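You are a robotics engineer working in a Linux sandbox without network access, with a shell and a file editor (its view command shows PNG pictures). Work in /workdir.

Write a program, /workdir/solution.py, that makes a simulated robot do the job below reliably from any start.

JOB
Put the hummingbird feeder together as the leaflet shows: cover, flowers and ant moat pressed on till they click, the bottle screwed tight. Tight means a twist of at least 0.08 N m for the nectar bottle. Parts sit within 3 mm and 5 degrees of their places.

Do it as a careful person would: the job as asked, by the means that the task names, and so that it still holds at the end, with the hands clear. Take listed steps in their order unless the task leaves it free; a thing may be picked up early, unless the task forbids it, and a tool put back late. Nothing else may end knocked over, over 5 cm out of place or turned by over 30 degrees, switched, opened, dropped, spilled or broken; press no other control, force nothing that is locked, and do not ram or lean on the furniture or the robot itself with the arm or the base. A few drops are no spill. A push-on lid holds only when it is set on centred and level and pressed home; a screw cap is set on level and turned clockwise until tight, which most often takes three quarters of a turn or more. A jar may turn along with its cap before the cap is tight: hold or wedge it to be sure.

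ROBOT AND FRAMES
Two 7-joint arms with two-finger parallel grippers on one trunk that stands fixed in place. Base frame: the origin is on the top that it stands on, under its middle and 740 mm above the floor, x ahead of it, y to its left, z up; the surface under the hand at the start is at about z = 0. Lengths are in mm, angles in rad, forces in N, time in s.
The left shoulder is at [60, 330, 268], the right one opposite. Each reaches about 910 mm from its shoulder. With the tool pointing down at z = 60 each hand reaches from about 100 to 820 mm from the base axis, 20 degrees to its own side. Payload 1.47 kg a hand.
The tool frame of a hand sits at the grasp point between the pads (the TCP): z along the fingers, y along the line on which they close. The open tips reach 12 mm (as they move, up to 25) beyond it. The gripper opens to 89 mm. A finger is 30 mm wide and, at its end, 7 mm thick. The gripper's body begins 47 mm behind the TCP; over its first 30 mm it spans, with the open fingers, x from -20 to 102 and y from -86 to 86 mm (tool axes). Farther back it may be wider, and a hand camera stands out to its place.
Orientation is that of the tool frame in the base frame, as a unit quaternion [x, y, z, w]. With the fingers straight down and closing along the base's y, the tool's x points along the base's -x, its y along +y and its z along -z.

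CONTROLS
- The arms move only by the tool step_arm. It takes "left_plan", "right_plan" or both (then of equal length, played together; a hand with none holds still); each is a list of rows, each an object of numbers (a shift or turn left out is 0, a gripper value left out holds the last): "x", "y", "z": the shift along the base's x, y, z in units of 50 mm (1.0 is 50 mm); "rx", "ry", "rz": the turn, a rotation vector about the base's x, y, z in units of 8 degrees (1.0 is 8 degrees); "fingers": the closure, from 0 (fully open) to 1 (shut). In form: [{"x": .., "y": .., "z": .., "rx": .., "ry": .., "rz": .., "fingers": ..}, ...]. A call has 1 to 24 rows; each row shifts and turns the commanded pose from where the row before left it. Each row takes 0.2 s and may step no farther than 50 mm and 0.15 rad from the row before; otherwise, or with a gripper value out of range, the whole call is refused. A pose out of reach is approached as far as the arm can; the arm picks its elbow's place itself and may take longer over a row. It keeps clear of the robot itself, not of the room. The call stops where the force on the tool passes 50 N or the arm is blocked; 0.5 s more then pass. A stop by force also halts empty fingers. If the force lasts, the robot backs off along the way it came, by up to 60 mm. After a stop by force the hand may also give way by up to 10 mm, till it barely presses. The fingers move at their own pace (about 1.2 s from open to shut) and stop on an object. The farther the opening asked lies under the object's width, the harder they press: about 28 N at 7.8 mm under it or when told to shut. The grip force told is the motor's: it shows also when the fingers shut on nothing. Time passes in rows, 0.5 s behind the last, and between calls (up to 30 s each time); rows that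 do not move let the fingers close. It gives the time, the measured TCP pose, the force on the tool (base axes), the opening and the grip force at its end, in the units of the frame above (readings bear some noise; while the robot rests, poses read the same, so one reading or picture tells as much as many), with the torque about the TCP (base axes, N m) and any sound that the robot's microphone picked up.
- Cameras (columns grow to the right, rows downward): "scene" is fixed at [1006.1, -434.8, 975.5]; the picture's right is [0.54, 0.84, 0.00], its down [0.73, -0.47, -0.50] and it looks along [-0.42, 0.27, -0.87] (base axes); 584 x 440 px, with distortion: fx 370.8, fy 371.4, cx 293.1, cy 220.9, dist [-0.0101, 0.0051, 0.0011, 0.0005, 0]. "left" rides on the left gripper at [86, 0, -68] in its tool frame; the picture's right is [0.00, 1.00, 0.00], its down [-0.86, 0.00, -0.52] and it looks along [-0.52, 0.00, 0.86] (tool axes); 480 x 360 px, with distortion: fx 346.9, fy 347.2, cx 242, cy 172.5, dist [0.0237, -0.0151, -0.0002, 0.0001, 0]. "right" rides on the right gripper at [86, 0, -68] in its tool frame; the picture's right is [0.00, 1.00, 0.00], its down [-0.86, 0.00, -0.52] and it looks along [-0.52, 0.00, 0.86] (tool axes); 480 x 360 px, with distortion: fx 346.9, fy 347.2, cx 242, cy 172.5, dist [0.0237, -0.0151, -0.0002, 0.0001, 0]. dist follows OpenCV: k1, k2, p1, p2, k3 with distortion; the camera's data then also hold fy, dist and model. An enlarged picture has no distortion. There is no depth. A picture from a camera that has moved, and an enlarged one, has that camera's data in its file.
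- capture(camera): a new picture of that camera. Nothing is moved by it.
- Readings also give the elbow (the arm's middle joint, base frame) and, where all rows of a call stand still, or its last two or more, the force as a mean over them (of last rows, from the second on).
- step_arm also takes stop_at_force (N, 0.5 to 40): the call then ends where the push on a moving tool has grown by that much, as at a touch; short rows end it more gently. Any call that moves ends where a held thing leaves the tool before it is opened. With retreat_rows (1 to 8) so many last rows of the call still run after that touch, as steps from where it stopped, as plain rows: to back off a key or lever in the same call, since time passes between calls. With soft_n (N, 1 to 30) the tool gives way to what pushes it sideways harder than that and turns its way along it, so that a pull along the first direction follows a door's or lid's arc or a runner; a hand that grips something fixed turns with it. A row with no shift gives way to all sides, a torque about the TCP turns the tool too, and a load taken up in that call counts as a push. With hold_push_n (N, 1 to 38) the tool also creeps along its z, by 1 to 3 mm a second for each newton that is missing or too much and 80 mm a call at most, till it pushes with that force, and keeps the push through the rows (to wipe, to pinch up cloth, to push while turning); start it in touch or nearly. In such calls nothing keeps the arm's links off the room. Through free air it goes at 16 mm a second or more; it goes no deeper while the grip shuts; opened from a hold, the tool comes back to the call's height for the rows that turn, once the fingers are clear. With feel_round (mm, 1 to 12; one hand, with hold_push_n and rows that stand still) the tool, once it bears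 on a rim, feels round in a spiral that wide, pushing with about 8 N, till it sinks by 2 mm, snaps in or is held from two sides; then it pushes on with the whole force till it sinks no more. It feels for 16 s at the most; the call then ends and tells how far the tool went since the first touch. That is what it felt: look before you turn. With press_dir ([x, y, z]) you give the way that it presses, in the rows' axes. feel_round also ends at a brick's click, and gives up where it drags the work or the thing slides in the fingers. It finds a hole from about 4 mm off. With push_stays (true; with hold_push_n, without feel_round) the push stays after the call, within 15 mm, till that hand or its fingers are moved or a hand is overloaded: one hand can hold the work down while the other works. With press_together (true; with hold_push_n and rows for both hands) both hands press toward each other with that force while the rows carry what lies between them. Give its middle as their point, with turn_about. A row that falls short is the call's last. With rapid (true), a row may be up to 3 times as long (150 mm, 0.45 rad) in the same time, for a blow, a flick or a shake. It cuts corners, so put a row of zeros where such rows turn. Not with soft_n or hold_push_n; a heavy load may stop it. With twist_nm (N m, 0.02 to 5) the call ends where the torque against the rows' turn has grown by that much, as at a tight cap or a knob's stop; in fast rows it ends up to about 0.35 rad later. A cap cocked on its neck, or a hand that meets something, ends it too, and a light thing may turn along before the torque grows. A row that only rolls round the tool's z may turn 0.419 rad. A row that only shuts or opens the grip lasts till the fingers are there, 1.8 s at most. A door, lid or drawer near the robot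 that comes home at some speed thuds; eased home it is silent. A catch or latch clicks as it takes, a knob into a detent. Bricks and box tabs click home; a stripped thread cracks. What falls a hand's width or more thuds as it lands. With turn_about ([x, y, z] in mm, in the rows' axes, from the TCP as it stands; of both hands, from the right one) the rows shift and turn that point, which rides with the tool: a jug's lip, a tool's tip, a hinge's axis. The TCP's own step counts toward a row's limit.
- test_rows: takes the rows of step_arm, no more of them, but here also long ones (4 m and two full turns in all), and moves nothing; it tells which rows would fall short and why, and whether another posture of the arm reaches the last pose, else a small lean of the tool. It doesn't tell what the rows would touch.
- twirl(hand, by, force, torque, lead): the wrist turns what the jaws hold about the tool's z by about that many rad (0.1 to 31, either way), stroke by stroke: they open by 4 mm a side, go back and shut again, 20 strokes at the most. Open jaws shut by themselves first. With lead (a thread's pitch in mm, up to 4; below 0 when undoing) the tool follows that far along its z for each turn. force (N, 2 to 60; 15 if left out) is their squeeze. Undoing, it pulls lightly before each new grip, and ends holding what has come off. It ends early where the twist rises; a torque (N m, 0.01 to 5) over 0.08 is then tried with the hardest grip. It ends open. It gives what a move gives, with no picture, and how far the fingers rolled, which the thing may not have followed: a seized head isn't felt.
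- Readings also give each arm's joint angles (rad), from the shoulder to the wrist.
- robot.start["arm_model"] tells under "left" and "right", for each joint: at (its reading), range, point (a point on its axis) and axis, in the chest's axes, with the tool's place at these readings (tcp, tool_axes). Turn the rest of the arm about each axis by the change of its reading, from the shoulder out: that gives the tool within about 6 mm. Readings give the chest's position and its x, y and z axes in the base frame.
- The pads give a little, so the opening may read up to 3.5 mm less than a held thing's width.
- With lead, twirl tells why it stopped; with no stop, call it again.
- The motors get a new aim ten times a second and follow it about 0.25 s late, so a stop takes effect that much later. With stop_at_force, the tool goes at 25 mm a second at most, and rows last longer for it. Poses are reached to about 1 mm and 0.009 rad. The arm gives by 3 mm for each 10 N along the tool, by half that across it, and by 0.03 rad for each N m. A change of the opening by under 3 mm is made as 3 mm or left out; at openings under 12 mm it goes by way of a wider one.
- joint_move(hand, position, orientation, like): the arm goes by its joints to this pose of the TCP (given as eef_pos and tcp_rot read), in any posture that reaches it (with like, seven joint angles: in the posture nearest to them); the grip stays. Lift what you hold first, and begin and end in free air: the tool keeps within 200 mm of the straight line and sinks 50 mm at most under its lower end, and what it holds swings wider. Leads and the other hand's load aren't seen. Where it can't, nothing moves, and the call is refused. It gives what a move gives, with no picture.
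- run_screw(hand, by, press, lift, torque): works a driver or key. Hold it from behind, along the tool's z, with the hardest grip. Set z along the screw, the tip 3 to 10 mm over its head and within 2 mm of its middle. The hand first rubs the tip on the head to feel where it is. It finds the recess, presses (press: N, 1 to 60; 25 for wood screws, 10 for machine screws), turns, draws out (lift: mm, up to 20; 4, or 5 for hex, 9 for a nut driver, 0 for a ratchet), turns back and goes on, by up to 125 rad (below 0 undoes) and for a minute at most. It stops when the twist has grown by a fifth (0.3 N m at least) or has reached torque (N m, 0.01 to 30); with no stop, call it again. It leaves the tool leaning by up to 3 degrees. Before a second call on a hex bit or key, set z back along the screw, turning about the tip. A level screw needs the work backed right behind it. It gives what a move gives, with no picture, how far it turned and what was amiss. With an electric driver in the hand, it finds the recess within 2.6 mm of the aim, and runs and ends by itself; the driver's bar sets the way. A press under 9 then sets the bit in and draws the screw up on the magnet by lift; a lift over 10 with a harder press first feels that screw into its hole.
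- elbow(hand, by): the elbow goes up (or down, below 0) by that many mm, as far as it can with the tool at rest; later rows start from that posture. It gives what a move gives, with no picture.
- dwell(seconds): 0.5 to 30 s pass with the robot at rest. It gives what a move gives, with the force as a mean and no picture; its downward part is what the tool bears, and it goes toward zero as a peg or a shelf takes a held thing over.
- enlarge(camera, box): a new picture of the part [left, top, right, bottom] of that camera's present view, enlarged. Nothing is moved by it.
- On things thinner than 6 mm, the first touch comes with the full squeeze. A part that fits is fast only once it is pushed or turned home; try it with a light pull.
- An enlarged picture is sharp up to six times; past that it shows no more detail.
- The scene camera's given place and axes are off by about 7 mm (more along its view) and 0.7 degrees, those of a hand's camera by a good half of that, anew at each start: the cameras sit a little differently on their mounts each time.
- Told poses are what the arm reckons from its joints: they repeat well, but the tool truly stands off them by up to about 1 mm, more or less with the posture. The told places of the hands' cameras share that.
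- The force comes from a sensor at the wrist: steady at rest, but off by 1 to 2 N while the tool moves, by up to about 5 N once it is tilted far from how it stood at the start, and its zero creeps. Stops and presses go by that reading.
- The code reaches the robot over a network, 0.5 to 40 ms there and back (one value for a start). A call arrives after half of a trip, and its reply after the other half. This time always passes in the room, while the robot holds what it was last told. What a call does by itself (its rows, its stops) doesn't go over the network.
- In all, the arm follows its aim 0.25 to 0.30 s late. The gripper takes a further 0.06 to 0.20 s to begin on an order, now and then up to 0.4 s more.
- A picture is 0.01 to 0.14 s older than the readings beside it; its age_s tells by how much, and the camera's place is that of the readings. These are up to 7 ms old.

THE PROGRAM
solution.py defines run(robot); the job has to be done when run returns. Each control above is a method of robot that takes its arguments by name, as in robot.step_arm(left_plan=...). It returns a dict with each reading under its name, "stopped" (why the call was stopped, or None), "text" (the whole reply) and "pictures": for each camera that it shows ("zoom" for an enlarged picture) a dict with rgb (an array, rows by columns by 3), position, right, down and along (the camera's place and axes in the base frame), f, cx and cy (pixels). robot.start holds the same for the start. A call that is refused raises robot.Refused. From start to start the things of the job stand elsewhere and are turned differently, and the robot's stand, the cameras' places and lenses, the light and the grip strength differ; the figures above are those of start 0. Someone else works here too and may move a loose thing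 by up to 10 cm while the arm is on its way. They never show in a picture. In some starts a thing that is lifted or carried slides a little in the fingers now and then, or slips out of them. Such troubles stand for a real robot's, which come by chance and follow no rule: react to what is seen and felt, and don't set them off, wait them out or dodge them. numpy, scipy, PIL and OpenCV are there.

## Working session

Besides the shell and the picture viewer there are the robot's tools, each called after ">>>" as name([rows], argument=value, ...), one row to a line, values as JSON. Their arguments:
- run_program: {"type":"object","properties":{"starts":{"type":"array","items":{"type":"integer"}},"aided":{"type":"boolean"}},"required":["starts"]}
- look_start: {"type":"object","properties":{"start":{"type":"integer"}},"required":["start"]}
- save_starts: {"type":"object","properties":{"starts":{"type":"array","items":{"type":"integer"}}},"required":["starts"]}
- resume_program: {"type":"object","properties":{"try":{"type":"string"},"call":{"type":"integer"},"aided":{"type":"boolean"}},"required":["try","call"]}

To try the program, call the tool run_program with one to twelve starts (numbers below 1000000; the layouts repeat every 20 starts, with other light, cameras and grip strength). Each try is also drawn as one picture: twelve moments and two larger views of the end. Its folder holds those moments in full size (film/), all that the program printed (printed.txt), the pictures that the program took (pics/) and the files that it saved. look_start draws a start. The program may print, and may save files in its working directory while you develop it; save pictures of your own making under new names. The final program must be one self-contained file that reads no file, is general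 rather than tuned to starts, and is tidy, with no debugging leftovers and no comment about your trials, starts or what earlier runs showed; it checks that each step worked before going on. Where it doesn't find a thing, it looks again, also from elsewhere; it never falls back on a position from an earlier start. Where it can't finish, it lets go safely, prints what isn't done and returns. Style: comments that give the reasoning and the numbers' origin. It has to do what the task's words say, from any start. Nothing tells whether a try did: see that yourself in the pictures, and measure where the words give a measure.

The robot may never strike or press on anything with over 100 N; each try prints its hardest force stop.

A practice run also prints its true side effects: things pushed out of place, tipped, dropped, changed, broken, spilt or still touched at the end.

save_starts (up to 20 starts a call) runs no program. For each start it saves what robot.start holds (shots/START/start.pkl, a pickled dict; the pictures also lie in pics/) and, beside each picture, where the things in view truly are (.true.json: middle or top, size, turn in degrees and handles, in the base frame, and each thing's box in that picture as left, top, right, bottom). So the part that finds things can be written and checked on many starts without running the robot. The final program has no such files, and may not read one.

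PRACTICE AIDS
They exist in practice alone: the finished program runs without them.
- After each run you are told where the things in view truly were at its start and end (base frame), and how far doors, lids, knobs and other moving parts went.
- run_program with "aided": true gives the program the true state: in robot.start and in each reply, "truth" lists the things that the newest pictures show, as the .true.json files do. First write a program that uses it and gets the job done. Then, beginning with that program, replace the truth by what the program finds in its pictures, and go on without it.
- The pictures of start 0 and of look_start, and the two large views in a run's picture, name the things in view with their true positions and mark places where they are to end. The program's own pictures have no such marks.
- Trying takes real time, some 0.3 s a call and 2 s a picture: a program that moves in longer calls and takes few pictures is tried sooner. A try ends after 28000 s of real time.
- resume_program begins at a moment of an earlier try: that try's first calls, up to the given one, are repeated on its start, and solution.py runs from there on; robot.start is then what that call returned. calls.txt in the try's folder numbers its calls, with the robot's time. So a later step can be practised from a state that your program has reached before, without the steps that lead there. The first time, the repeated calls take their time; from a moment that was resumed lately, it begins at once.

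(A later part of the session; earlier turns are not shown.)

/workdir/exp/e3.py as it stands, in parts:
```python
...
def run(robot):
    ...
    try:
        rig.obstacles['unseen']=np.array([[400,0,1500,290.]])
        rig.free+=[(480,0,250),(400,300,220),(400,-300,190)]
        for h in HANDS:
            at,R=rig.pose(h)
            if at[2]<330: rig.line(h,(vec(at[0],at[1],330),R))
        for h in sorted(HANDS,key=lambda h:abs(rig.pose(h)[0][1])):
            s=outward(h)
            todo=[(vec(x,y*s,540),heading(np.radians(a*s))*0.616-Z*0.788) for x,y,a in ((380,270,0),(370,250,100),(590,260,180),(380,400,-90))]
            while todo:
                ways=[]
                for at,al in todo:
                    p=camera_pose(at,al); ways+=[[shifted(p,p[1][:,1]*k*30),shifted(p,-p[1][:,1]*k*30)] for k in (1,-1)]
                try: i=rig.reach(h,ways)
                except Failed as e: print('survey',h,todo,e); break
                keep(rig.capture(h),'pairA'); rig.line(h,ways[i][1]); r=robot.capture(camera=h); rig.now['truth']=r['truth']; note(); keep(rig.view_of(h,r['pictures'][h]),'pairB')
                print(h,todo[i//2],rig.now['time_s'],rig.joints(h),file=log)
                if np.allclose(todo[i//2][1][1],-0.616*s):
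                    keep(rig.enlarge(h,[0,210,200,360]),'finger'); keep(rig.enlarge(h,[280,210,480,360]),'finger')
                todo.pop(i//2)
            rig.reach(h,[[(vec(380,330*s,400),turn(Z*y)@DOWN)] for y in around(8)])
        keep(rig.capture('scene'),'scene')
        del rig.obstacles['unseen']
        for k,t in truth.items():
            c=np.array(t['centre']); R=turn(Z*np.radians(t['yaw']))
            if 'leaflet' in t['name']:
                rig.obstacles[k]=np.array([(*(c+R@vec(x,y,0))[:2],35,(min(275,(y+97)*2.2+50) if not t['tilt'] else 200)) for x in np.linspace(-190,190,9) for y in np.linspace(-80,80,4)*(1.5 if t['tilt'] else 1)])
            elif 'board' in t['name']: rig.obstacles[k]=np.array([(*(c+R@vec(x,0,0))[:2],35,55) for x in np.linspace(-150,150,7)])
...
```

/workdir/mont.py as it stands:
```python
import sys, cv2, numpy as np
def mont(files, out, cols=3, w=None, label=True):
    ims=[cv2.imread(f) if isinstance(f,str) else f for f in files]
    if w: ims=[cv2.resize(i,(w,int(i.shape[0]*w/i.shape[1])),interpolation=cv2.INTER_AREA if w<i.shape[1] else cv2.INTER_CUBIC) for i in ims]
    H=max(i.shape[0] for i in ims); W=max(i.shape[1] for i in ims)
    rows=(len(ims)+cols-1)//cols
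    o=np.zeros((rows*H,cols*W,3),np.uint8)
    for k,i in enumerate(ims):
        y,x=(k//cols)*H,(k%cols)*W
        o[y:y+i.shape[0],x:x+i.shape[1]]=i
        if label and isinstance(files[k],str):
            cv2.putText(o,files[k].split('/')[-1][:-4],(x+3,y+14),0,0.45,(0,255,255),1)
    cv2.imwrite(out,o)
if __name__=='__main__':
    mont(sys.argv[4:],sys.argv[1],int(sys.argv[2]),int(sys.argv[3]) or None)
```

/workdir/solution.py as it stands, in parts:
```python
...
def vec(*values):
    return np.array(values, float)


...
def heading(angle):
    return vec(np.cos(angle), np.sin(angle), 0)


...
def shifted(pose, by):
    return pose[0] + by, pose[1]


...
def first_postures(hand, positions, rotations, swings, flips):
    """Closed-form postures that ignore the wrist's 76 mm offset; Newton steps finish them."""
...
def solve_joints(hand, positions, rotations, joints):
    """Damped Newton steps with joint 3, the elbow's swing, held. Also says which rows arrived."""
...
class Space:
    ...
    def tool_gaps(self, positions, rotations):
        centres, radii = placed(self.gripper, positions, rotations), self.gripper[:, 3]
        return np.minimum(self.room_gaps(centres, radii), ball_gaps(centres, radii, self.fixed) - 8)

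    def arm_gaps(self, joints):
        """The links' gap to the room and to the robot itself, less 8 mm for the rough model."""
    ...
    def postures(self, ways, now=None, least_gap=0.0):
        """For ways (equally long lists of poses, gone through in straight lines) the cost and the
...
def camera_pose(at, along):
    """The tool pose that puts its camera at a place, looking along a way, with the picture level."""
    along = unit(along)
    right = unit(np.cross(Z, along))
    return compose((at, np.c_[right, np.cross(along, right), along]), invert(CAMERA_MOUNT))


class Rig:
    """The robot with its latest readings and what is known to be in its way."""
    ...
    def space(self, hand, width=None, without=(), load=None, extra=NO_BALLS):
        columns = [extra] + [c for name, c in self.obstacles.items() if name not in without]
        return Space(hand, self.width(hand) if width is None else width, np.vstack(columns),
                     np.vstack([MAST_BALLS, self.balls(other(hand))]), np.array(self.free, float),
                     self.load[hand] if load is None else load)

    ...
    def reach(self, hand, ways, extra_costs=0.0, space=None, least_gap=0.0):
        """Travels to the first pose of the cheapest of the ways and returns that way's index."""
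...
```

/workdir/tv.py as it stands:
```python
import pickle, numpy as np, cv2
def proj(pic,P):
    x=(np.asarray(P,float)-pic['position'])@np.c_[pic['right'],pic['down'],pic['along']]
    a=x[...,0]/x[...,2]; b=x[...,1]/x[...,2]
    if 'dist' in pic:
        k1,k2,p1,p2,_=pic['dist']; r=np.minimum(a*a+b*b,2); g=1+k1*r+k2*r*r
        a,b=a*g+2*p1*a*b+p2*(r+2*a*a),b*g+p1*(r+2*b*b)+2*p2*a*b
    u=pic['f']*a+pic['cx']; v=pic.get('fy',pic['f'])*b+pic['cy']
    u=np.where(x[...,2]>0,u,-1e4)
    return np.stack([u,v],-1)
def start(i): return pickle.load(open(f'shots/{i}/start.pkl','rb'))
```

View /workdir/start0/pics/000_scene.png

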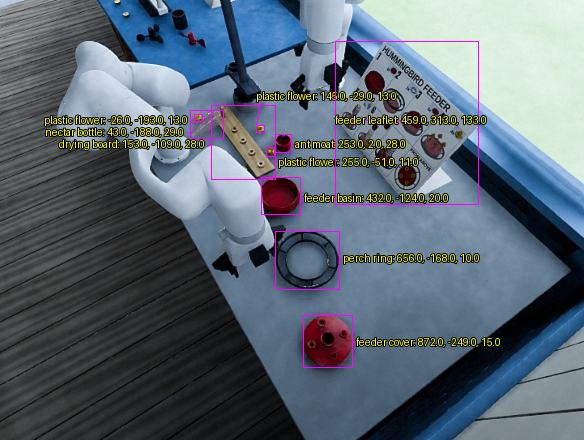

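```bash
cd /workdir && cat exp/base.py exp/e2.py && cat dev/ba.py dev/ba1.py && ls runs runs/* | head -60
```

```text
import time, pickle
import numpy as np, cv2
from scipy.spatial.transform import Rotation as Rot
np.set_printoptions(precision=3, suppress=True, linewidth=170)
SH = {'left': np.array([60., 330, 268]), 'right': np.array([60., -330, 268])}
SG = {'left': np.array([-1., 1, -1, 1, -1, 1, -1]), 'right': np.ones(7)}
OFF = np.array([[0,0,0],[0,0,0],[0,0,293],[52.5,0,0],[-77.5,0,342.5],[0,0,0],[-76,0,97.]])
LO = np.array([-3.05,-2.02,-3.05,-0.05,-3.05,-1.65,-3.05]); HI = np.array([3.05,2.05,3.05,3.15,3.05,3.10,3.05])
def rz(a): c,s=np.cos(a),np.sin(a); return np.array([[c,-s,0],[s,c,0],[0,0,1.]])
def ry(a): c,s=np.cos(a),np.sin(a); return np.array([[c,0,s],[0,1.,0],[-s,0,c]])
def rx(a): c,s=np.cos(a),np.sin(a); return np.array([[1.,0,0],[0,c,-s],[0,s,c]])
def fk(h,q):
    R=np.eye(3);p=SH[h].copy();P=[];A=[]
    for i in range(7):
        p=p+R@OFF[i];P.append(p);A.append(R[:,1] if i%2 else R[:,2]*SG[h][i])
        R=R@(ry if i%2 else rz)(q[i]*SG[h][i])
    return p+R[:,2]*149.8,R@np.diag([-1.,-1,1]),np.array(P),np.array(A)
def ik(h,p,R,q0,rest=None):
    q=np.array(q0,float)
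    for it in range(200):
        t,Rt,P,A=fk(h,q)
        e=np.r_[(p-t)/300,Rot.from_matrix(R@Rt.T).as_rotvec()]
        J=np.vstack([np.cross(A,t-P).T/300,A.T])
        Ji=J.T@np.linalg.inv(J@J.T+1e-4*np.eye(6))
        d=Ji@e
        if rest is not None and it<100: d=d+0.2*(np.eye(7)-Ji@J)@((rest-q)*np.array([0,0,1,0,1,0,0]))
        q=np.clip(q+d*min(1,0.3/max(abs(d).max(),1e-9)),LO,HI)
        if abs(d).max()<1e-5: break
    return q,np.linalg.norm(e)
DOWN=np.diag([-1.,1,-1])
class Bot:
    def __init__(s,robot):
        s.r=robot; s.st=dict(robot.start); s.shots=[]
    def up(s,r):
        s.st.update(r); return r
    def p(s,h): return np.array(s.st[h+'_eef_pos'])
    def R(s,h): return Rot.from_quat(s.st[h+'_tcp_rot']).as_matrix()
    def q(s,h): return np.array(s.st[h+'_joint angles'])
    def show(s,h,tag=''):
        t=s.st
        print(f"{tag} t={t['time_s']} p={s.p(h)} F={t[h+'_force']} T={t[h+'_wrist_torque']} w={t[h+'_gripper_width']} g={t[h+'_grip_force']} stop={t['stopped']}", '|'.join(l for l in t['text'].split('\n') if not l.startswith(('left_','right_','chest','time_s'))))
    def go(s,h,p,R=None,fingers=None,step=40,rstep=0.13,n=None,**kw):
        p0,R0=s.p(h),s.R(h)
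        d=np.array(p,float)-p0; w=np.zeros(3) if R is None else Rot.from_matrix(R@R0.T).as_rotvec()
        n=n or max(1,int(np.ceil(max(np.linalg.norm(d)/step,np.linalg.norm(w)/rstep))))
        row=dict(zip(('x','y','z','rx','ry','rz'),map(float,np.r_[d/n/50,np.degrees(w)/n/8])))
        if fingers is not None: row['fingers']=fingers
        while n>0:
            r=s.up(s.r.step_arm(**{h+'_plan':[row]*min(n,24)},**kw)); n-=24
            if r['stopped']: break
        return r
    def grip(s,h,w):
        return s.up(s.r.step_arm(**{h+'_plan':[{'fingers':float(np.clip(1-w/89,0,1))}]}))
    def jm(s,h,q):
        p,R,_,_=fk(h,q)
        return s.up(s.r.joint_move(hand=h,position=p.tolist(),orientation=Rot.from_matrix(R).as_quat().tolist(),like=list(map(float,q))))
    def jgo(s,h,p,R):
        best=None
        for q7 in (-2,0,2):
            q0=s.q(h).copy(); q0[6]=q7
            q,e=ik(h,np.array(p,float),R,q0,np.zeros(7))
            c=e*1000+abs(q-s.q(h)).sum()
            if best is None or c<best[0]: best=(c,q,e)
        if best[2]>1e-3: print('IK fail',best)
        return s.jm(h,best[1])
    def shot(s,h,box=None,tag=''):
        r=s.r.capture(camera=h) if box is None else s.r.enlarge(camera=h,box=[float(b) for b in box])
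        pic=r['pictures']['zoom' if box is not None else h]
        if 'truth' in r: s.st['truth']=r['truth']
        s.shots.append(dict(tag=tag,hand=h,pic=pic,box=box,truth=r.get('truth'),**({} if h=='scene' else dict(p=s.p(h),R=s.R(h),q=s.q(h),w=s.st[h+'_gripper_width']))))
        return pic
    def save(s): pickle.dump(s.shots,open('shots.pkl','wb'))
    def find(s,name):
        return [t for t in s.st['truth'] if name in t['name']]
def cam_pose(target,dist,az,el):
    """tool pose whose camera looks at target from azimuth az, elevation el"""
    al=-np.array([np.cos(az)*np.cos(el),np.sin(az)*np.cos(el),np.sin(el)])
    right=np.array([np.sin(az),-np.cos(az),0.]); down=np.cross(al,right)
    C=np.array([[0,1,0],[-.856,0,-.517],[-.517,0,.856]]).T
    R=Rot.from_matrix(np.c_[right,down,al]@C.T).as_matrix()
    return np.array(target)-al*dist-R@np.array([86.,0,-68]),R
def tip(w): return 12+np.sqrt(55**2-(35.465-(88.9-w)/2)**2)-42.04
def down(yaw): return rz(yaw)@DOWN
def zoom_at(b,h,P,size,tag=''):
    R=b.R(h); C=R@np.array([[0,1,0],[-.856,0,-.517],[-.517,0,.856]]).T; c=b.p(h)+R@np.array([86.,0,-68])
    x=C.T@(np.array(P)-c); u=242+347*x[0]/x[2]; v=172.5+347*x[1]/x[2]; s=min(479,max(80,347*size/x[2]))
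    u=np.clip(u,s/2,480-s/2); v=np.clip(v,s*.375,360-s*.375)
    return b.shot(h,[u-s/2,v-s*.375,u+s/2,v+s*.375],tag)
def tr(b,name,near=None):
    L=b.find(name)
    if near is not None: L=sorted(L,key=lambda t:np.linalg.norm(np.array(t['centre'][:2])-near[:2]))[:1]
    return [(t['centre'],t['yaw'],t['tilt']) for t in L]
def run(robot):
    b=Bot(robot); h='right'; o='left'
    B=np.array([180.,6,0]); up=np.array([0,0,1.])
    p,R=cam_pose(B+up*45,290,0.9,0.12); b.jgo(o,p+up*120,R); b.go(o,p); b.show(o)
    zoom_at(b,o,B+up*25,170,'basin side')
    # ring
    C=np.array([351.,-200,0]); a=np.radians(-92+30); u=np.array([np.cos(a),np.sin(a),0]); R=down(a+np.pi/2)
    b.jgo(h,C+u*88+up*100,R); b.go(h,C+u*88+up*(tip(4)+7),R,fingers=1-20/89); b.show(h,'at ring')
    b.grip(h,0); b.show(h,'grip'); b.go(h,b.p(h)+up*70); b.shot(h,tag='ring held'); b.show(h,'lift')
    b.go(h,B+u*88+up*(tip(4)+7+60),R); zoom_at(b,o,B+up*50,240,'ring side'); b.shot(h,tag='ring over'); print(tr(b,'ring'))
    b.go(h,B+u*88+up*(tip(4)+7+5),R,stop_at_force=3); b.show(h,'ring down'); zoom_at(b,o,B+up*30,220,'ring down'); print(tr(b,'ring'),tr(b,'basin'))
    b.grip(h,20); b.go(h,b.p(h)+up*80); zoom_at(b,o,B+up*30,220,'ring on'); print(tr(b,'ring'),tr(b,'basin'))
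    B[:2]=tr(b,'basin')[0][0][:2]
    # cover
    C=np.array([232.,-439,0]); R=down(np.radians(-117+90+45))
    b.jgo(h,C+up*130,R); b.shot(h,tag='cover'); b.go(h,C+up*(tip(38)+14),R,fingers=1-52/89); b.show(h,'at cover')
    b.grip(h,0); b.show(h,'grip'); b.go(h,b.p(h)+up*90); b.shot(h,tag='cover held')
    b.go(h,B+up*(tip(38)+14+90),R); zoom_at(b,o,B+up*100,170,'cover side'); b.shot(h,tag='cover over'); print(tr(b,'cover'))
    b.go(h,B+up*(tip(38)+14+45),R)
    b.go(h,B+up*(tip(38)+14+15),R,stop_at_force=3); b.show(h,'cover touch'); zoom_at(b,o,B+up*40,170,'cover touch'); print(tr(b,'cover'),tr(b,'basin'))
    for k in range(7):
        r=b.go(h,b.p(h)-up*2.5); b.show(h,'push')
        if 'click' in r['text'] or r['stopped'] or r[h+'_force'][2]>38: break
    zoom_at(b,o,B+up*40,170,'cover pressed'); print(tr(b,'cover'),tr(b,'basin'))
    b.grip(h,52); b.go(h,b.p(h)+up*60); b.shot(h,tag='cover on'); print(tr(b,'cover'),tr(b,'basin'))
    # flower
    C=np.array([308.,-60,0]); R=down(0)
    b.go(h,C+up*110,R); b.go(h,C+up*(tip(13)+14),R,fingers=1-30/89); zoom_at(b,h,C+up*15,60,'at flower'); b.show(h,'at flower')
    b.grip(h,0); b.show(h,'grip'); b.go(h,b.p(h)+up*70); zoom_at(b,h,b.p(h)-up*25,60,'flower held')
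    b.go(h,B+[30,30,120],R); zoom_at(b,o,b.p(h)-up*20,60,'flower side'); print(tr(b,'flower',b.p(h)))
    b.shot(h,tag='flower over'); print(tr(b,'cover'),tr(b,'basin'))
    b.save()
# offline bundle adjustment: camera mount + part dimensions
import pickle, sys, numpy as np, cv2
from scipy.spatial.transform import Rotation as Rot
from scipy.optimize import least_squares
sys.path.insert(0,'/workdir')
from tv import proj
from mont import mont
np.set_printoptions(precision=2,suppress=True,linewidth=170)
A=np.arange(72)*2*np.pi/72
def circ(c,r,z): return np.c_[c[0]+r*np.cos(A),c[1]+r*np.sin(A),c[2]+z+0*A]
C0=Rot.from_euler('xyz',[-31.15,0,90],degrees=True).as_matrix()
def cam(s,m,src):
    pic=dict(s['pic'])
    if src=='pic': C=np.c_[pic['right'],pic['down'],pic['along']]; c=pic['position']
    else: C=s['R']@C0; c=s['p']+s['R']@np.array([86.6,0,-68.5 if s['hand']=='right' else -66.6])
    pic['position']=c+C@m[:3]; C=C@Rot.from_rotvec(np.radians(m[3:6])).as_matrix()
    pic['right'],pic['down'],pic['along']=C.T
    return pic
def search(img,uv,n,L,mode):
    t=np.arange(-L-2,L+2.01,.5)
    xy=(uv[:,None]+t[None,:,None]*n[:,None]).astype('f4')
    pr=cv2.remap(img,xy[...,0],xy[...,1],1)
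    if mode=='edge': g=np.linalg.norm(pr[:,2:]-pr[:,:-2],axis=2)
    elif mode=='red': 
        s=np.clip((pr[...,0]-pr[...,1])/(pr[...,0]+pr[...,1]+10),-.05,.12); g=(s[:,:-2]-s[:,2:])*200
    elif mode=='yel': 
        s=np.clip((pr[...,1]-pr[...,2])/(pr[...,2]+pr[...,1]+10),-.06,.12); g=(s[:,:-2]-s[:,2:])*200
    elif mode=='out': s=np.log(pr.sum(2)+30); g=(s[:,2:]-s[:,:-2])*60
    elif mode=='in': s=np.log(pr.sum(2)+30); g=-(s[:,2:]-s[:,:-2])*60
    t=t[1:-1]; k=np.argmax(g[:,2:-2]*np.exp(-.5*(t[2:-2]/L)**2),1)+2; i=np.arange(len(k))
    w=np.maximum(np.stack([g[i,k+d] for d in (-2,-1,0,1,2)],1)-.3*g[i,k][:,None],0)+1e-9
    off=t[k]+(w@np.array([-1,-.5,0,.5,1]))/w.sum(1)
    H,W=img.shape[:2]
    ok=(g[i,k]>5)&(uv[:,0]>L+3)&(uv[:,0]<W-L-3)&(uv[:,1]>L+3)&(uv[:,1]<H-L-3)
    return uv+off[:,None]*n,ok
def solve(shots,P,free,feats,src='pic',Ls=(8,5,3,2,2),prior=None):
    """feats(P,shot,campos)-> list of (pts, mode, sel) closed curves"""
    for s in shots: s['img']=cv2.GaussianBlur(s['pic']['rgb'].astype('f4'),(0,0),.6)
    mnt=lambda P,s:np.array([P[s['hand'][0]+k] for k in ('tx','ty','tz','rx','ry','rz')])
    for L in Ls:
        obs=[]
        for s in shots:
            pic=cam(s,mnt(P,s),src); o=[]
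            for pts,mode,sel in feats(P,s,pic):
                uv=proj(pic,pts); d=np.roll(uv,-1,0)-np.roll(uv,1,0); n=np.c_[d[:,1],-d[:,0]]; n/=np.linalg.norm(n,axis=1)[:,None]+1e-9
                if ((uv-uv.mean(0))*n).sum()<0: n=-n
                tg,ok=search(s['img'],uv,n,L*(1 if pic['f']<1000 else 2.5),mode); ok&=sel
                o.append((tg,n,ok))
            obs.append(o)
        def res(x,split=False):
            Q=dict(P); Q.update(zip(free,x)); r=[]
            for s,o in zip(shots,obs):
                pic=cam(s,mnt(Q,s),src); rr=[]
                for (pts,_,_),(tg,n,ok) in zip(feats(Q,s,None),o):
                    rr.append(((proj(pic,pts[ok])-tg[ok])*n[ok]).sum(1)*347/pic['f'])
                r.append(np.concatenate(rr))
            return r if split else np.r_[np.concatenate(r),[(Q[k]-v)/sg*.3 for k,(v,sg) in (prior or {}).items()]]
        x=least_squares(res,[P[k] for k in free],loss='soft_l1',f_scale=.3,max_nfev=8).x
        P.update(zip(free,x))
    print('median abs res',np.array([np.median(abs(r)) for r in res(x,True)]))
    ims=[]
    for s,o in zip(shots,obs):
        im=cv2.resize(s['pic']['rgb'][:,:,::-1],None,fx=2,fy=2,interpolation=cv2.INTER_CUBIC); pic=cam(s,mnt(P,s),src)
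        for (pts,_,_),(tg,n,ok) in zip(feats(P,s,pic),o):
            for u in proj(pic,pts[ok]): cv2.circle(im,tuple(np.round((u*2+.5)*8).astype(int)),8,(0,255,0),-1,shift=3)
        ims.append(im)
    return ims
from ba import *
S=pickle.load(open('/workdir/runs/004_start15/shots.pkl','rb'))
shots=[s for s in S if s['tag'] in('ring','basin','w0','w70') or (s['tag'] in ('cover','flower') and s['box'])]
P=dict(rtx=0,rty=0,rtz=0,rrx=0,rry=0,rrz=0,ltx=0,lty=0,ltz=0,lrx=0,lry=0,lrz=0,z0=0,
 cx=232,cy=-439,cyaw=-117+45,cR=63,cH=12,bR=19,bH=30,br=14.5,pD=43,pR=9.5,pH=20,pr=5,
 bx=180,by=6,BR=60,BH=40,FR=66,FH=17,
 fx=308,fy=-60,fc=8,fr=7,fz=12,fz0=9,dr=1.7,dz=25,fyaw=-76,gx=421,gy=0,gyaw=63,
 rx=351,ry=-200,oR=91.5,oH=15,iR=61.5,iH=9)
def facing(pts,c,pic):
    if pic is None: return None
    return ((pts[:,:2]-c[:2])@(pic['position'][:2]-c[:2])) > np.linalg.norm(pts[0,:2]-c[:2])**2
def flower(P,c,yaw,pic,dot):
    F=[]
    for k in range(5):
        a=np.radians(yaw+72*k); cc=c+P['fc']*np.array([np.cos(a),np.sin(a),0]); pts=circ(cc,P['fr'],P['fz0'])
        outer=np.cos(A-a)>.45
        F.append((pts,'yel',None if pic is None else outer&facing(pts,cc,pic)))
        pts=circ(cc,P['fr'],P['fz'])
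        F.append((pts,'yel',None if pic is None else outer&~facing(pts,cc,pic)&(abs(np.sin(A-np.arctan2(*(pic['position']-c)[1::-1])))>.6)))
    if dot: F.append((circ(c,P['dr'],P['dz']),'out',A>-1))
    return F
def feats(P,s,pic):
    T=A>-1;F=[];z=P['z0']
    N=lambda x:None if x is None else ~x
    if s['tag']=='cover':
        c=np.array([P['cx'],P['cy'],z]); t=circ(c,P['cR'],P['cH']); F.append((t,'red',N(facing(t,c,pic))))
        t=circ(c,P['cR'],0); F.append((t,'red',facing(t,c,pic)))
        t=circ(c,P['br'],P['bH']-1.5); F.append((t,'out',T))
        for k in range(4):
            a=np.radians(P['cyaw']+90*k); F.append((circ(c+P['pD']*np.array([np.cos(a),np.sin(a),0]),P['pr'],P['pH']),'out',T))
    if s['tag']=='basin':
        c=np.array([P['bx'],P['by'],z]); t=circ(c,P['BR'],P['BH'])
        F.append((t,'red',None if pic is None else (np.cos(A-np.arctan2(*(pic['position']-c)[1::-1]))<-.6)))
        t=circ(c,P['FR'],P['FH']); F.append((t,'red',None if pic is None else (np.cos(A-np.arctan2(*(pic['position']-c)[1::-1]))>.6)&(pic['along'][2]>-.95)))
    if s['tag']=='flower': F+=flower(P,np.array([P['fx'],P['fy'],z]),P['fyaw'],pic,True)
    if s['tag'] in('w0','w70') or (s['tag']=='ring' and s['pic']['along'][0]>.05):
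        F+=flower(P,np.array([P['fx'],P['fy'],z]),P['fyaw'],pic,False)
    if s['tag'] in('ring','w0','w70'):
        c=np.array([P['rx'],P['ry'],z]); F.append((circ(c,P['oR'],P['oH']),'out',T))
    return F
src=sys.argv[1]
pr=dict(z0=(0,.2),fz0=(9,.3),fz=(12.2,.3))
base=['rtx','rty','rtz','rrx','rry','rrz','cx','cy','bx','by','fx','fy','rx','ry']
solve(shots,P,base+['cyaw','cR','fyaw'],feats,src,(14,10,6),dict(rrx=(0,.1),rry=(0,.1),rrz=(0,.1)))
free=[k for k in P if k[0]!='l' and k not in('gx','gy','gyaw','iR','iH','bR','pR')]
ims=solve(shots,P,free,feats,src,(6,4,3,2),pr)
print({k:round(float(P[k]),2) for k in free})
mont([ims[i] for i in (2,6,7,8,11,15)],'/workdir/v/a.png',3,640)
runs:
002_start11
003_start11
004_start15
005_start15
005_start35

runs/002_start11:
pics

runs/003_start11:
calls.txt
film
film.png
pics
printed.txt
solution.py

runs/004_start15:
calls.txt
film
film.png
pics
printed.txt
shots.pkl
solution.py

runs/005_start15:
calls.txt
film
film.png
pics
printed.txt
shots.pkl
solution.py

runs/005_start35:
calls.txt
film
film.png
pics
printed.txt
shots.pkl
solution.py
```

```bash
cd /workdir && cat > dev/t_fwd.py <<'EOF'
import pickle, numpy as np
exec(open('/workdir/solution.py').read())
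np.set_printoptions(precision=2,suppress=True,linewidth=170)
class R: start=pickle.load(open('/workdir/shots/0/start.pkl','rb'))
rig=Rig(R); rig.obstacles['unseen']=np.array([[400,0,1500,290.]]); rig.free+=[(480,0,250),(400,300,220),(400,-300,190)]
h='right'
for x,y,a in ((380,270,0),(380,270,20),(380,270,-20),(430,270,0),(430,230,15),(430,330,-15),(480,270,0),(430,200,10),(430,200,0)):
    p=camera_pose(vec(x,-y,540),heading(np.radians(-a))*0.616-Z*0.788)
    sp=rig.space(h)
    c,q=sp.postures([[p]])
    print(x,y,a,p[0],sp.tool_gaps(p[0][None],p[1][None]),c,q)
    for sw in (0,.5,-.5):
      for fl in (1,-1):
        q0=first_postures(h,p[0][None],p[1][None],np.array([sw]),np.array([fl*1.]))
        q,ok=solve_joints(h,p[0][None],p[1][None],q0)
        if a==0 and x==380: print('   ',sw,fl,q,ok,sp.arm_gaps(q))
EOF
python3 dev/t_fwd.py
```

```text
380 270 0 [ 474.05 -270.    483.33] [165.33] [0.89] [[ 0.77 -0.22 -0.5   1.52 -0.14  1.69 -2.89]]
    0 1 [[ 0.16 -0.18  0.    1.52 -0.02  1.68 -2.99]] [False] [97.31]
    0 -1 [[ 0.15  0.44  0.    0.7   3.12 -1.88  0.15]] [False] [22.88]
    0.5 1 [[-0.46 -0.22  0.5   1.52  0.1   1.69 -3.09]] [False] [95.02]
    0.5 -1 [[ 0.16  0.78  0.5   0.09  2.66 -2.18  0.23]] [False] [-20.93]
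    -0.5 1 [[ 0.77 -0.22 -0.5   1.52 -0.14  1.69 -2.89]] [ True] [89.92]
    -0.5 -1 [[ 0.24  0.64 -0.5   0.36 -2.8  -2.05  0.  ]] [False] [-0.51]
380 270 20 [ 468.37 -302.17  483.33] [139.43] [0.01] [[ 0.1  -0.21  0.    1.54 -0.05  1.7  -2.7 ]]
380 270 -20 [ 468.37 -237.83  483.33] [146.08] [0.96] [[-0.4  -0.21  0.5   1.52  0.13  1.69  2.91]]
430 270 0 [ 524.05 -270.    483.33] [152.81] [inf] [[0. 0. 0. 0. 0. 0. 0.]]
430 230 15 [ 520.84 -254.34  483.33] [178.52] [0.] [[ 0.19 -0.    0.    1.33 -0.05  1.71 -2.7 ]]
430 330 -15 [ 520.84 -305.66  483.33] [114.98] [0.89] [[ 0.04 -0.03  0.    1.36  0.03  1.69  2.92]]
480 270 0 [ 574.05 -270.    483.33] [133.68] [1.12] [[-0.77  0.51  1.5   1.05 -0.62  1.88 -2.69]]
430 200 10 [ 522.62 -216.33  483.33] [157.24] [0.03] [[ 0.27  0.03  0.    1.29 -0.05  1.72 -2.71]]
430 200 0 [ 524.05 -200.    483.33] [138.47] [0.63] [[ 0.29  0.05  0.    1.27 -0.03  1.71 -2.86]]
```

```bash
cd /workdir && python3 - <<'EOF'
s=open('exp/e3.py').read()
s=s.replace("""            todo=[(vec(x,y*s,540),heading(np.radians(a*s))*0.616-Z*0.788) for x,y,a in ((380,270,0),(370,250,100),(590,260,180),(380,400,-90))]
""","""            todo=[(vec(x,y*s,540),np.radians(a*s)) for x,y,a in ((400,250,12),(370,250,100),(590,260,180),(380,400,-90))]
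""")
s=s.replace("""                for at,al in todo:
                    p=camera_pose(at,al); ways+=[[shifted(p,p[1][:,1]*k*30),shifted(p,-p[1][:,1]*k*30)] for k in (1,-1)]
                try: i=rig.reach(h,ways)""","""                for at,al in todo:
                  for da in (0,.25,-.25):
                    p=camera_pose(at,heading(al+da)*0.616-Z*0.788); ways+=[[shifted(p,p[1][:,1]*k*30),shifted(p,-p[1][:,1]*k*30)] for k in (1,-1)]
                try: i=rig.reach(h,ways,np.tile([0,0,.6,.6,.6,.6],len(todo)))""")
s=s.replace("todo[i//2]","todo[i//6]").replace("todo.pop(i//2)","todo.pop(i//6)").replace("np.allclose(todo[i//6][1][1],-0.616*s)","np.allclose(todo[i//6][1],-np.pi/2*s)")
open('exp/e3.py','w').write(s)
EOF
cat > build.sh <<'EOF'
#!/bin/bash
# build.sh [extra.py ...]: solution.py = src/*.py + extras
cd /workdir && cat src/*.py "$@" > solution.py && python3 -m py_compile solution.py
EOF
chmod +x build.sh && ./build.sh exp/e3.py && tail -3 dev/fake.py && echo "    print(i,round(f.t),f.n,round(time.time()-t0,1))" >> dev/fake.py && time python3 dev/fake.py 2>&1 | cut -c1-200 | tail -60
```

```text
os.chdir('/tmp')
for i in range(20):
    f=Fake(i); t0=time.time(); run(f)
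plastic flower [ -26. -193.   13.] left 1 the left hand finds no way there
0 79 31 1.5
feeder cover [869. -12.  15.] right 1 the right hand finds no way there
1 76 31 1.5
2 79 35 1.6
perch ring [614.  10.  10.] left 1 the left hand finds no way there
3 91 40 1.5
4 79 34 1.6
5 79 34 1.5
6 94 40 2.3
7 84 36 1.8
8 80 33 1.6
9 87 40 1.6
10 82 36 1.7
11 85 34 1.7
12 81 37 2.0
13 86 37 1.8
14 73 32 1.3
plastic flower [178. 372.  13.] left 1 the left hand finds no way there
15 95 41 1.8
16 92 38 1.3
17 92 40 1.9
feeder cover [ 911. -180.   15.] right 1 the right hand finds no way there
18 80 33 1.4
19 93 40 1.5
real	0m33.311s
user	0m32.632s
sys	0m0.583s
```

>>> run_program(starts=[0,3,8,12,16,19], aided=true)

```text
start 0: the program ran to its end; ended at 88 s after 119 calls; force stops 0; side effects: none; picture: runs/006_start0/film.png
truly, at the start (base frame, mm): feeder basin middle [432.0, -124.0, 20.0], turned -155.0 degrees; perch ring middle [656.0, -168.0, 10.0], turned -83.0 degrees; feeder cover middle [872.0, -249.0, 15.0], turned -59.0 degrees; plastic flower middle [-26.0, -193.0, 13.0], turned 152.0 degrees; plastic flower middle [145.0, -29.0, 13.0], turned -149.0 degrees; plastic flower middle [255.0, -51.0, 11.0], turned -11.0 degrees; nectar bottle middle [43.0, -188.0, 29.0], turned -134.0 degrees; ant moat middle [253.0, 2.0, 28.0], turned -83.0 degrees; feeder leaflet middle [459.0, 313.0, 133.0], turned -4.0 degrees; drying board middle [153.0, -109.0, 28.0], turned 0.0 degrees
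truly, at the end (base frame, mm): feeder basin middle [432.0, -124.0, 20.0], turned -155.0 degrees; perch ring middle [656.0, -168.0, 10.0], turned -83.0 degrees; feeder cover middle [872.0, -249.0, 15.0], turned -59.0 degrees; plastic flower middle [-26.0, -193.0, 13.0], turned 152.0 degrees; plastic flower middle [145.0, -29.0, 13.0], turned -149.0 degrees; plastic flower middle [273.0, -170.0, 13.0], turned 105.0 degrees; plastic flower middle [255.0, -51.0, 11.0], turned -11.0 degrees; nectar bottle middle [43.0, -188.0, 29.0], turned -134.0 degrees; ant moat middle [253.0, 2.0, 28.0], turned -83.0 degrees; feeder leaflet middle [459.0, 313.0, 133.0], turned -4.0 degrees
plastic flower [ -26. -193.   13.] left 0 the left hand finds no way there
nectar bottle [  43. -188.   29.] left 0 the left hand finds no way there

start 3: the program ran to its end; ended at 98 s after 116 calls; force stops 0; side effects: none; picture: runs/006_start3/film.png
truly, at the start (base frame, mm): feeder basin middle [377.0, -45.0, 20.0], turned -107.0 degrees; perch ring middle [614.0, 10.0, 10.0], turned 92.0 degrees; feeder cover middle [811.0, -223.0, 15.0], turned 89.0 degrees; plastic flower middle [-34.0, -161.0, 13.0], turned -63.0 degrees; plastic flower middle [193.0, -202.0, 13.0], turned 98.0 degrees; plastic flower middle [130.0, -188.0, 13.0], turned 43.0 degrees; plastic flower middle [87.0, -129.0, 24.0], turned 119.0 degrees; nectar bottle middle [142.0, 14.0, 27.0], turned 146.0 degrees; ant moat middle [242.0, 94.0, 28.0], turned -87.0 degrees; feeder leaflet middle [454.0, 196.0, 76.0], turned -48.0 degrees
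truly, at the end (base frame, mm): feeder basin middle [377.0, -45.0, 20.0], turned -107.0 degrees; perch ring middle [614.0, 10.0, 10.0], turned 92.0 degrees; feeder cover middle [811.0, -223.0, 15.0], turned 89.0 degrees; plastic flower middle [-34.0, -161.0, 13.0], turned -63.0 degrees; plastic flower middle [193.0, -202.0, 13.0], turned 98.0 degrees; plastic flower middle [130.0, -188.0, 13.0], turned 43.0 degrees; plastic flower middle [87.0, -129.0, 24.0], turned 119.0 degrees; nectar bottle middle [142.0, 14.0, 27.0], turned 146.0 degrees; ant moat middle [174.0, 133.0, 28.0], turned -87.0 degrees; feeder leaflet middle [454.0, 196.0, 76.0], turned -48.0 degrees
plastic flower [ -34. -161.   13.] left 0 the left arm was stopped: stopped (right hand): the arm was blocked; the commanded pose is now the measured one
perch ring [614.  10.  10.] left 1 the left hand finds no way there

start 8: the program ran to its end; ended at 88 s after 95 calls; force stops 0; side effects: none; picture: runs/006_start8/film.png
truly, at the start (base frame, mm): feeder basin middle [476.0, -63.0, 20.0], turned -170.0 degrees; perch ring middle [420.0, 220.0, 10.0], turned -166.0 degrees; feeder cover middle [191.0, -55.0, 15.0], turned -66.0 degrees; plastic flower middle [547.0, 259.0, 11.0], turned 87.0 degrees; plastic flower middle [548.0, 66.0, 13.0], turned 108.0 degrees; plastic flower middle [610.0, 189.0, 12.0], turned -55.0 degrees; plastic flower middle [584.0, 304.0, 13.0], turned -142.0 degrees; nectar bottle middle [856.0, 293.0, 27.0], turned -137.0 degrees; ant moat middle [734.0, 71.0, 28.0], turned -25.0 degrees; feeder leaflet middle [575.0, -305.0, 133.0], turned 172.0 degrees
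truly, at the end (base frame, mm): feeder basin middle [476.0, -63.0, 20.0], turned -170.0 degrees; perch ring middle [420.0, 220.0, 10.0], turned -166.0 degrees; feeder cover middle [191.0, -55.0, 15.0], turned -66.0 degrees; plastic flower middle [547.0, 259.0, 11.0], turned 87.0 degrees; plastic flower middle [548.0, 66.0, 13.0], turned 108.0 degrees; plastic flower middle [610.0, 189.0, 12.0], turned -55.0 degrees; plastic flower middle [584.0, 304.0, 13.0], turned -142.0 degrees; nectar bottle middle [856.0, 293.0, 27.0], turned -137.0 degrees; ant moat middle [734.0, 71.0, 28.0], turned -25.0 degrees; feeder leaflet middle [575.0, -305.0, 133.0], turned 172.0 degrees

start 12: the program ran to its end; ended at 89 s after 115 calls; force stops 0; side effects: none; picture: runs/006_start12/film.png
truly, at the start (base frame, mm): feeder basin middle [262.0, -205.0, 20.0], turned -50.0 degrees; perch ring middle [359.0, -416.0, 10.0], turned 141.0 degrees; feeder cover middle [583.0, -534.0, 15.0], turned 82.0 degrees; plastic flower middle [137.0, -273.0, 13.0], turned 80.0 degrees; plastic flower middle [324.0, -106.0, 13.0], turned -165.0 degrees; plastic flower middle [41.0, -228.0, 25.0], turned 164.0 degrees; plastic flower middle [150.0, 59.0, 13.0], turned 168.0 degrees; nectar bottle middle [171.0, -121.0, 27.0], turned -170.0 degrees; feeder leaflet middle [554.0, -62.0, 133.0], turned -49.0 degrees
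truly, at the end (base frame, mm): feeder basin middle [262.0, -205.0, 20.0], turned -50.0 degrees; perch ring middle [359.0, -416.0, 10.0], turned 141.0 degrees; feeder cover middle [583.0, -534.0, 15.0], turned 82.0 degrees; plastic flower middle [137.0, -273.0, 13.0], turned 80.0 degrees; plastic flower middle [324.0, -106.0, 13.0], turned -165.0 degrees; plastic flower middle [41.0, -228.0, 25.0], turned 164.0 degrees; plastic flower middle [150.0, 59.0, 13.0], turned 168.0 degrees; nectar bottle middle [171.0, -121.0, 27.0], turned -170.0 degrees; ant moat middle [190.0, -347.0, 28.0], turned -173.0 degrees; feeder leaflet middle [554.0, -62.0, 133.0], turned -49.0 degrees
plastic flower [ 137. -273.   13.] left 1 the left hand finds no way there

start 16: the program ran to its end; ended at 101 s after 142 calls; force stops 0; side effects: none; picture: runs/006_start16/film.png
truly, at the start (base frame, mm): feeder basin middle [334.0, 47.0, 20.0], turned -179.0 degrees; perch ring middle [575.0, -171.0, 10.0], turned -141.0 degrees; feeder cover middle [870.0, -19.0, 15.0], turned -153.0 degrees; plastic flower middle [33.0, -142.0, 25.0], turned -91.0 degrees; plastic flower middle [225.0, 69.0, 13.0], turned 138.0 degrees; plastic flower middle [78.0, -168.0, 13.0], turned 64.0 degrees; plastic flower middle [507.0, 4.0, 13.0], turned 143.0 degrees; nectar bottle middle [-20.0, -189.0, 29.0], turned -49.0 degrees; ant moat middle [129.0, 12.0, 28.0], turned -111.0 degrees; feeder leaflet middle [485.0, 309.0, 133.0], turned -5.0 degrees
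truly, at the end (base frame, mm): feeder basin middle [334.0, 47.0, 20.0], turned -179.0 degrees; perch ring middle [575.0, -171.0, 10.0], turned -141.0 degrees; feeder cover middle [870.0, -19.0, 15.0], turned -153.0 degrees; plastic flower middle [66.0, -98.0, 24.0], turned -93.0 degrees; plastic flower middle [225.0, 69.0, 13.0], turned 138.0 degrees; plastic flower middle [78.0, -168.0, 13.0], turned 64.0 degrees; plastic flower middle [507.0, 4.0, 13.0], turned 143.0 degrees; nectar bottle middle [-20.0, -189.0, 29.0], turned -49.0 degrees; ant moat middle [129.0, 12.0, 28.0], turned -111.0 degrees; feeder leaflet middle [485.0, 309.0, 133.0], turned -5.0 degrees
nectar bottle [ -20. -189.   29.] left 0 the left hand finds no way there

start 19: the program ran to its end; ended at 105 s after 102 calls; force stops 0; side effects: none; picture: runs/006_start19/film.png
truly, at the start (base frame, mm): feeder basin middle [254.0, 212.0, 20.0], turned -24.0 degrees; perch ring middle [356.0, -26.0, 10.0], turned -85.0 degrees; feeder cover middle [401.0, -244.0, 15.0], turned 105.0 degrees; plastic flower middle [157.0, 508.0, 13.0], turned 42.0 degrees; plastic flower middle [439.0, 398.0, 13.0], turned -150.0 degrees; plastic flower middle [167.0, 457.0, 13.0], turned 167.0 degrees; plastic flower middle [234.0, 513.0, 24.0], turned 4.0 degrees; nectar bottle middle [204.0, 616.0, 39.0], turned 23.0 degrees; ant moat middle [344.0, 454.0, 28.0], turned -85.0 degrees; feeder leaflet middle [579.0, 191.0, 133.0], turned -88.0 degrees; drying board middle [240.0, 498.0, 28.0], turned -90.0 degrees
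truly, at the end (base frame, mm): feeder basin middle [254.0, 212.0, 20.0], turned -24.0 degrees; perch ring middle [356.0, -26.0, 10.0], turned -85.0 degrees; feeder cover middle [401.0, -244.0, 15.0], turned 105.0 degrees; plastic flower middle [157.0, 508.0, 13.0], turned 42.0 degrees; plastic flower middle [439.0, 398.0, 13.0], turned -150.0 degrees; plastic flower middle [167.0, 457.0, 13.0], turned 167.0 degrees; plastic flower middle [234.0, 513.0, 24.0], turned 4.0 degrees; nectar bottle middle [204.0, 616.0, 39.0], turned 23.0 degrees; ant moat middle [344.0, 454.0, 28.0], turned -85.0 degrees; feeder leaflet middle [579.0, 191.0, 133.0], turned -88.0 degrees
```

```bash
cd /workdir && cat runs/006_start3/log.txt | cut -c1-220; cut -c1-260 runs/006_start3/calls.txt | head -60
```

```text
left (array([400., 250., 540.]), np.float64(0.20943951023931956)) 3.3 [ 0.166 -0.068  0.065  1.4   -0.052  1.707 -2.716]
left (array([370., 250., 540.]), np.float64(1.7453292519943295)) 6.3 [-0.637 -0.625  0.38   1.787  0.106  1.922 -1.679]
left (array([590., 260., 540.]), np.float64(3.141592653589793)) 10.1 [0.161 0.185 0.065 1.033 0.014 2.04  0.23 ]
left (array([380., 400., 540.]), np.float64(-1.5707963267948966)) 13.6 [-0.031 -0.485  0.002  1.752  0.127  1.874  1.58 ]
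right (array([ 370., -250.,  540.]), np.float64(-1.7453292519943295)) 18.1 [ 0.106 -0.363 -0.044  1.649 -0.141  1.88  -1.377]
right (array([ 590., -260.,  540.]), np.float64(-3.141592653589793)) 21.6 [0.127 0.185 0.099 1.033 0.017 2.037 0.237]
right (array([ 380., -400.,  540.]), np.float64(1.5707963267948966)) 24.9 [-0.033 -0.483  0.002  1.751  0.131  1.876  1.578]
right (array([ 400., -250.,  540.]), np.float64(-0.20943951023931956)) 31.5 [ 0.766 -0.182 -0.564  1.485 -0.147  1.702 -2.758]
left plastic flower [  87. -129.   24.] (np.float64(5.759586531581287), 1.03) 37.8 [ 1.492  0.138  0.003  2.225 -0.005  0.775  0.981] 0.1
left plastic flower [  87. -129.   24.] (np.float64(4.71238898038469), 1.03) 39.8 [ 1.389  0.154  0.124  2.286 -0.03   0.698 -0.042] 0.0
left plastic flower [ 130. -188.   13.] (np.float64(0.0), 1.03) 47.0 [ 1.407  0.333  0.014  1.986 -0.007  0.826  1.422] 0.2
left plastic flower [ 130. -188.   13.] (np.float64(4.71238898038469), 1.03) 52.1 [ 1.377  0.356  0.061  2.032 -0.028  0.754 -0.122] 0.1
left plastic flower [ 193. -202.   13.] (np.float64(4.71238898038469), 1.03) 53.1 [ 1.292  0.429  0.042  1.841 -0.023  0.871 -0.227] 0.1
left plastic flower [ 193. -202.   13.] (np.float64(5.759586531581287), 1.03) 55.2 [ 1.318  0.431  0.016  1.918 -0.01   0.792  0.82 ] 0.1
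left feeder basin [377. -45.  20.] (np.float64(4.71238898038469), 1.03) 57.6 [ 0.848  0.236  0.072  1.95  -0.021  0.953 -0.641] 0.0
left feeder basin [377. -45.  20.] (np.float64(3.665191429188092), 1.03) 59.7 [ 0.801  0.185  0.11   2.119 -0.024  0.838 -1.691] 0.0
left perch ring [614.  10.  10.] (np.float64(5.235987755982989), 1.03) 62.9 [ 0.564  0.873 -0.01   0.909  0.014  1.358 -0.489] 0.1
right nectar bottle [142.  14.  27.] (np.float64(3.665191429188092), 1.03) 67.8 [ 1.395 -0.386  0.019  2.623  0.01   0.909 -2.262] 0.0
right nectar bottle [142.  14.  27.] (np.float64(2.6179938779914944), 1.03) 69.9 [ 1.311 -0.225  0.072  2.583  0.023  0.782 -1.248] 0.0
right ant moat [242.  94.  28.] (np.float64(3.141592653589793), 1.03) 71.5 [ 1.232  0.082 -0.035  2.236  0.01   0.827 -1.957] 0.0
right ant moat [242.  94.  28.] (np.float64(1.5707963267948966), 1.25) 76.2 [ 1.065  0.017  0.068  2.484  0.223  0.449 -0.632] 0.1
right feeder basin [377. -45.  20.] (np.float64(3.141592653589793), 1.03) 81.3 [ 8.05e-01 -1.41e-01 -9.00e-03  2.40e+00 -2.00e-03  8.90e-01 -2.34e+00] 0.1
right feeder basin [377. -45.  20.] (np.float64(4.71238898038469), 0.8) 88.8 [ 0.545 -0.138  0.04   2.569  0.342  0.613  1.888] 0.0
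right feeder cover [ 811. -223.   15.] (np.float64(3.665191429188092), 0.8) 92.0 [ 0.093  0.717 -0.019  1.326  0.136  0.901  2.625] 0.1
right feeder cover [ 811. -223.   15.] (np.float64(0.0), 1.25) 95.6 [ 0.133  1.007  0.042  0.878 -0.082  1.038  0.183] 0.0
1 1.0 s step_arm
2 2.3 s joint_move
3 2.3 s capture
4 3.3 s step_arm
5 3.3 s capture
6 5.3 s joint_move
7 5.3 s capture
8 6.3 s step_arm
9 6.3 s capture
10 9.1 s joint_move
11 9.1 s capture
12 10.1 s step_arm
13 10.1 s capture
14 12.4 s joint_move
15 12.5 s capture
16 13.6 s step_arm
17 13.6 s capture
18 13.6 s enlarge
19 13.6 s enlarge
20 14.7 s joint_move
21 17.0 s joint_move
22 17.0 s capture
23 18.1 s step_arm
24 18.1 s capture
25 20.6 s joint_move
26 20.6 s capture
27 21.6 s step_arm
28 21.6 s capture
29 23.9 s joint_move
30 23.9 s capture
31 24.9 s step_arm
32 24.9 s capture
33 24.9 s enlarge
34 24.9 s enlarge
35 30.4 s joint_move
36 30.5 s capture
37 31.5 s step_arm
38 31.6 s capture
39 33.2 s joint_move
40 33.2 s capture
41 34.9 s joint_move
42 36.4 s joint_move
43 37.8 s joint_move
44 37.9 s capture
45 37.9 s enlarge
46 39.8 s joint_move
47 39.8 s enlarge
48 41.1 s joint_move
49 42.9 s joint_move
50 43.9 s joint_move
51 47.0 s joint_move
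52 47.0 s capture
53 47.0 s enlarge
54 48.3 s joint_move
55 49.5 s joint_move
56 52.1 s joint_move
57 52.1 s enlarge
58 53.1 s joint_move
59 53.1 s capture
60 53.2 s enlarge
```

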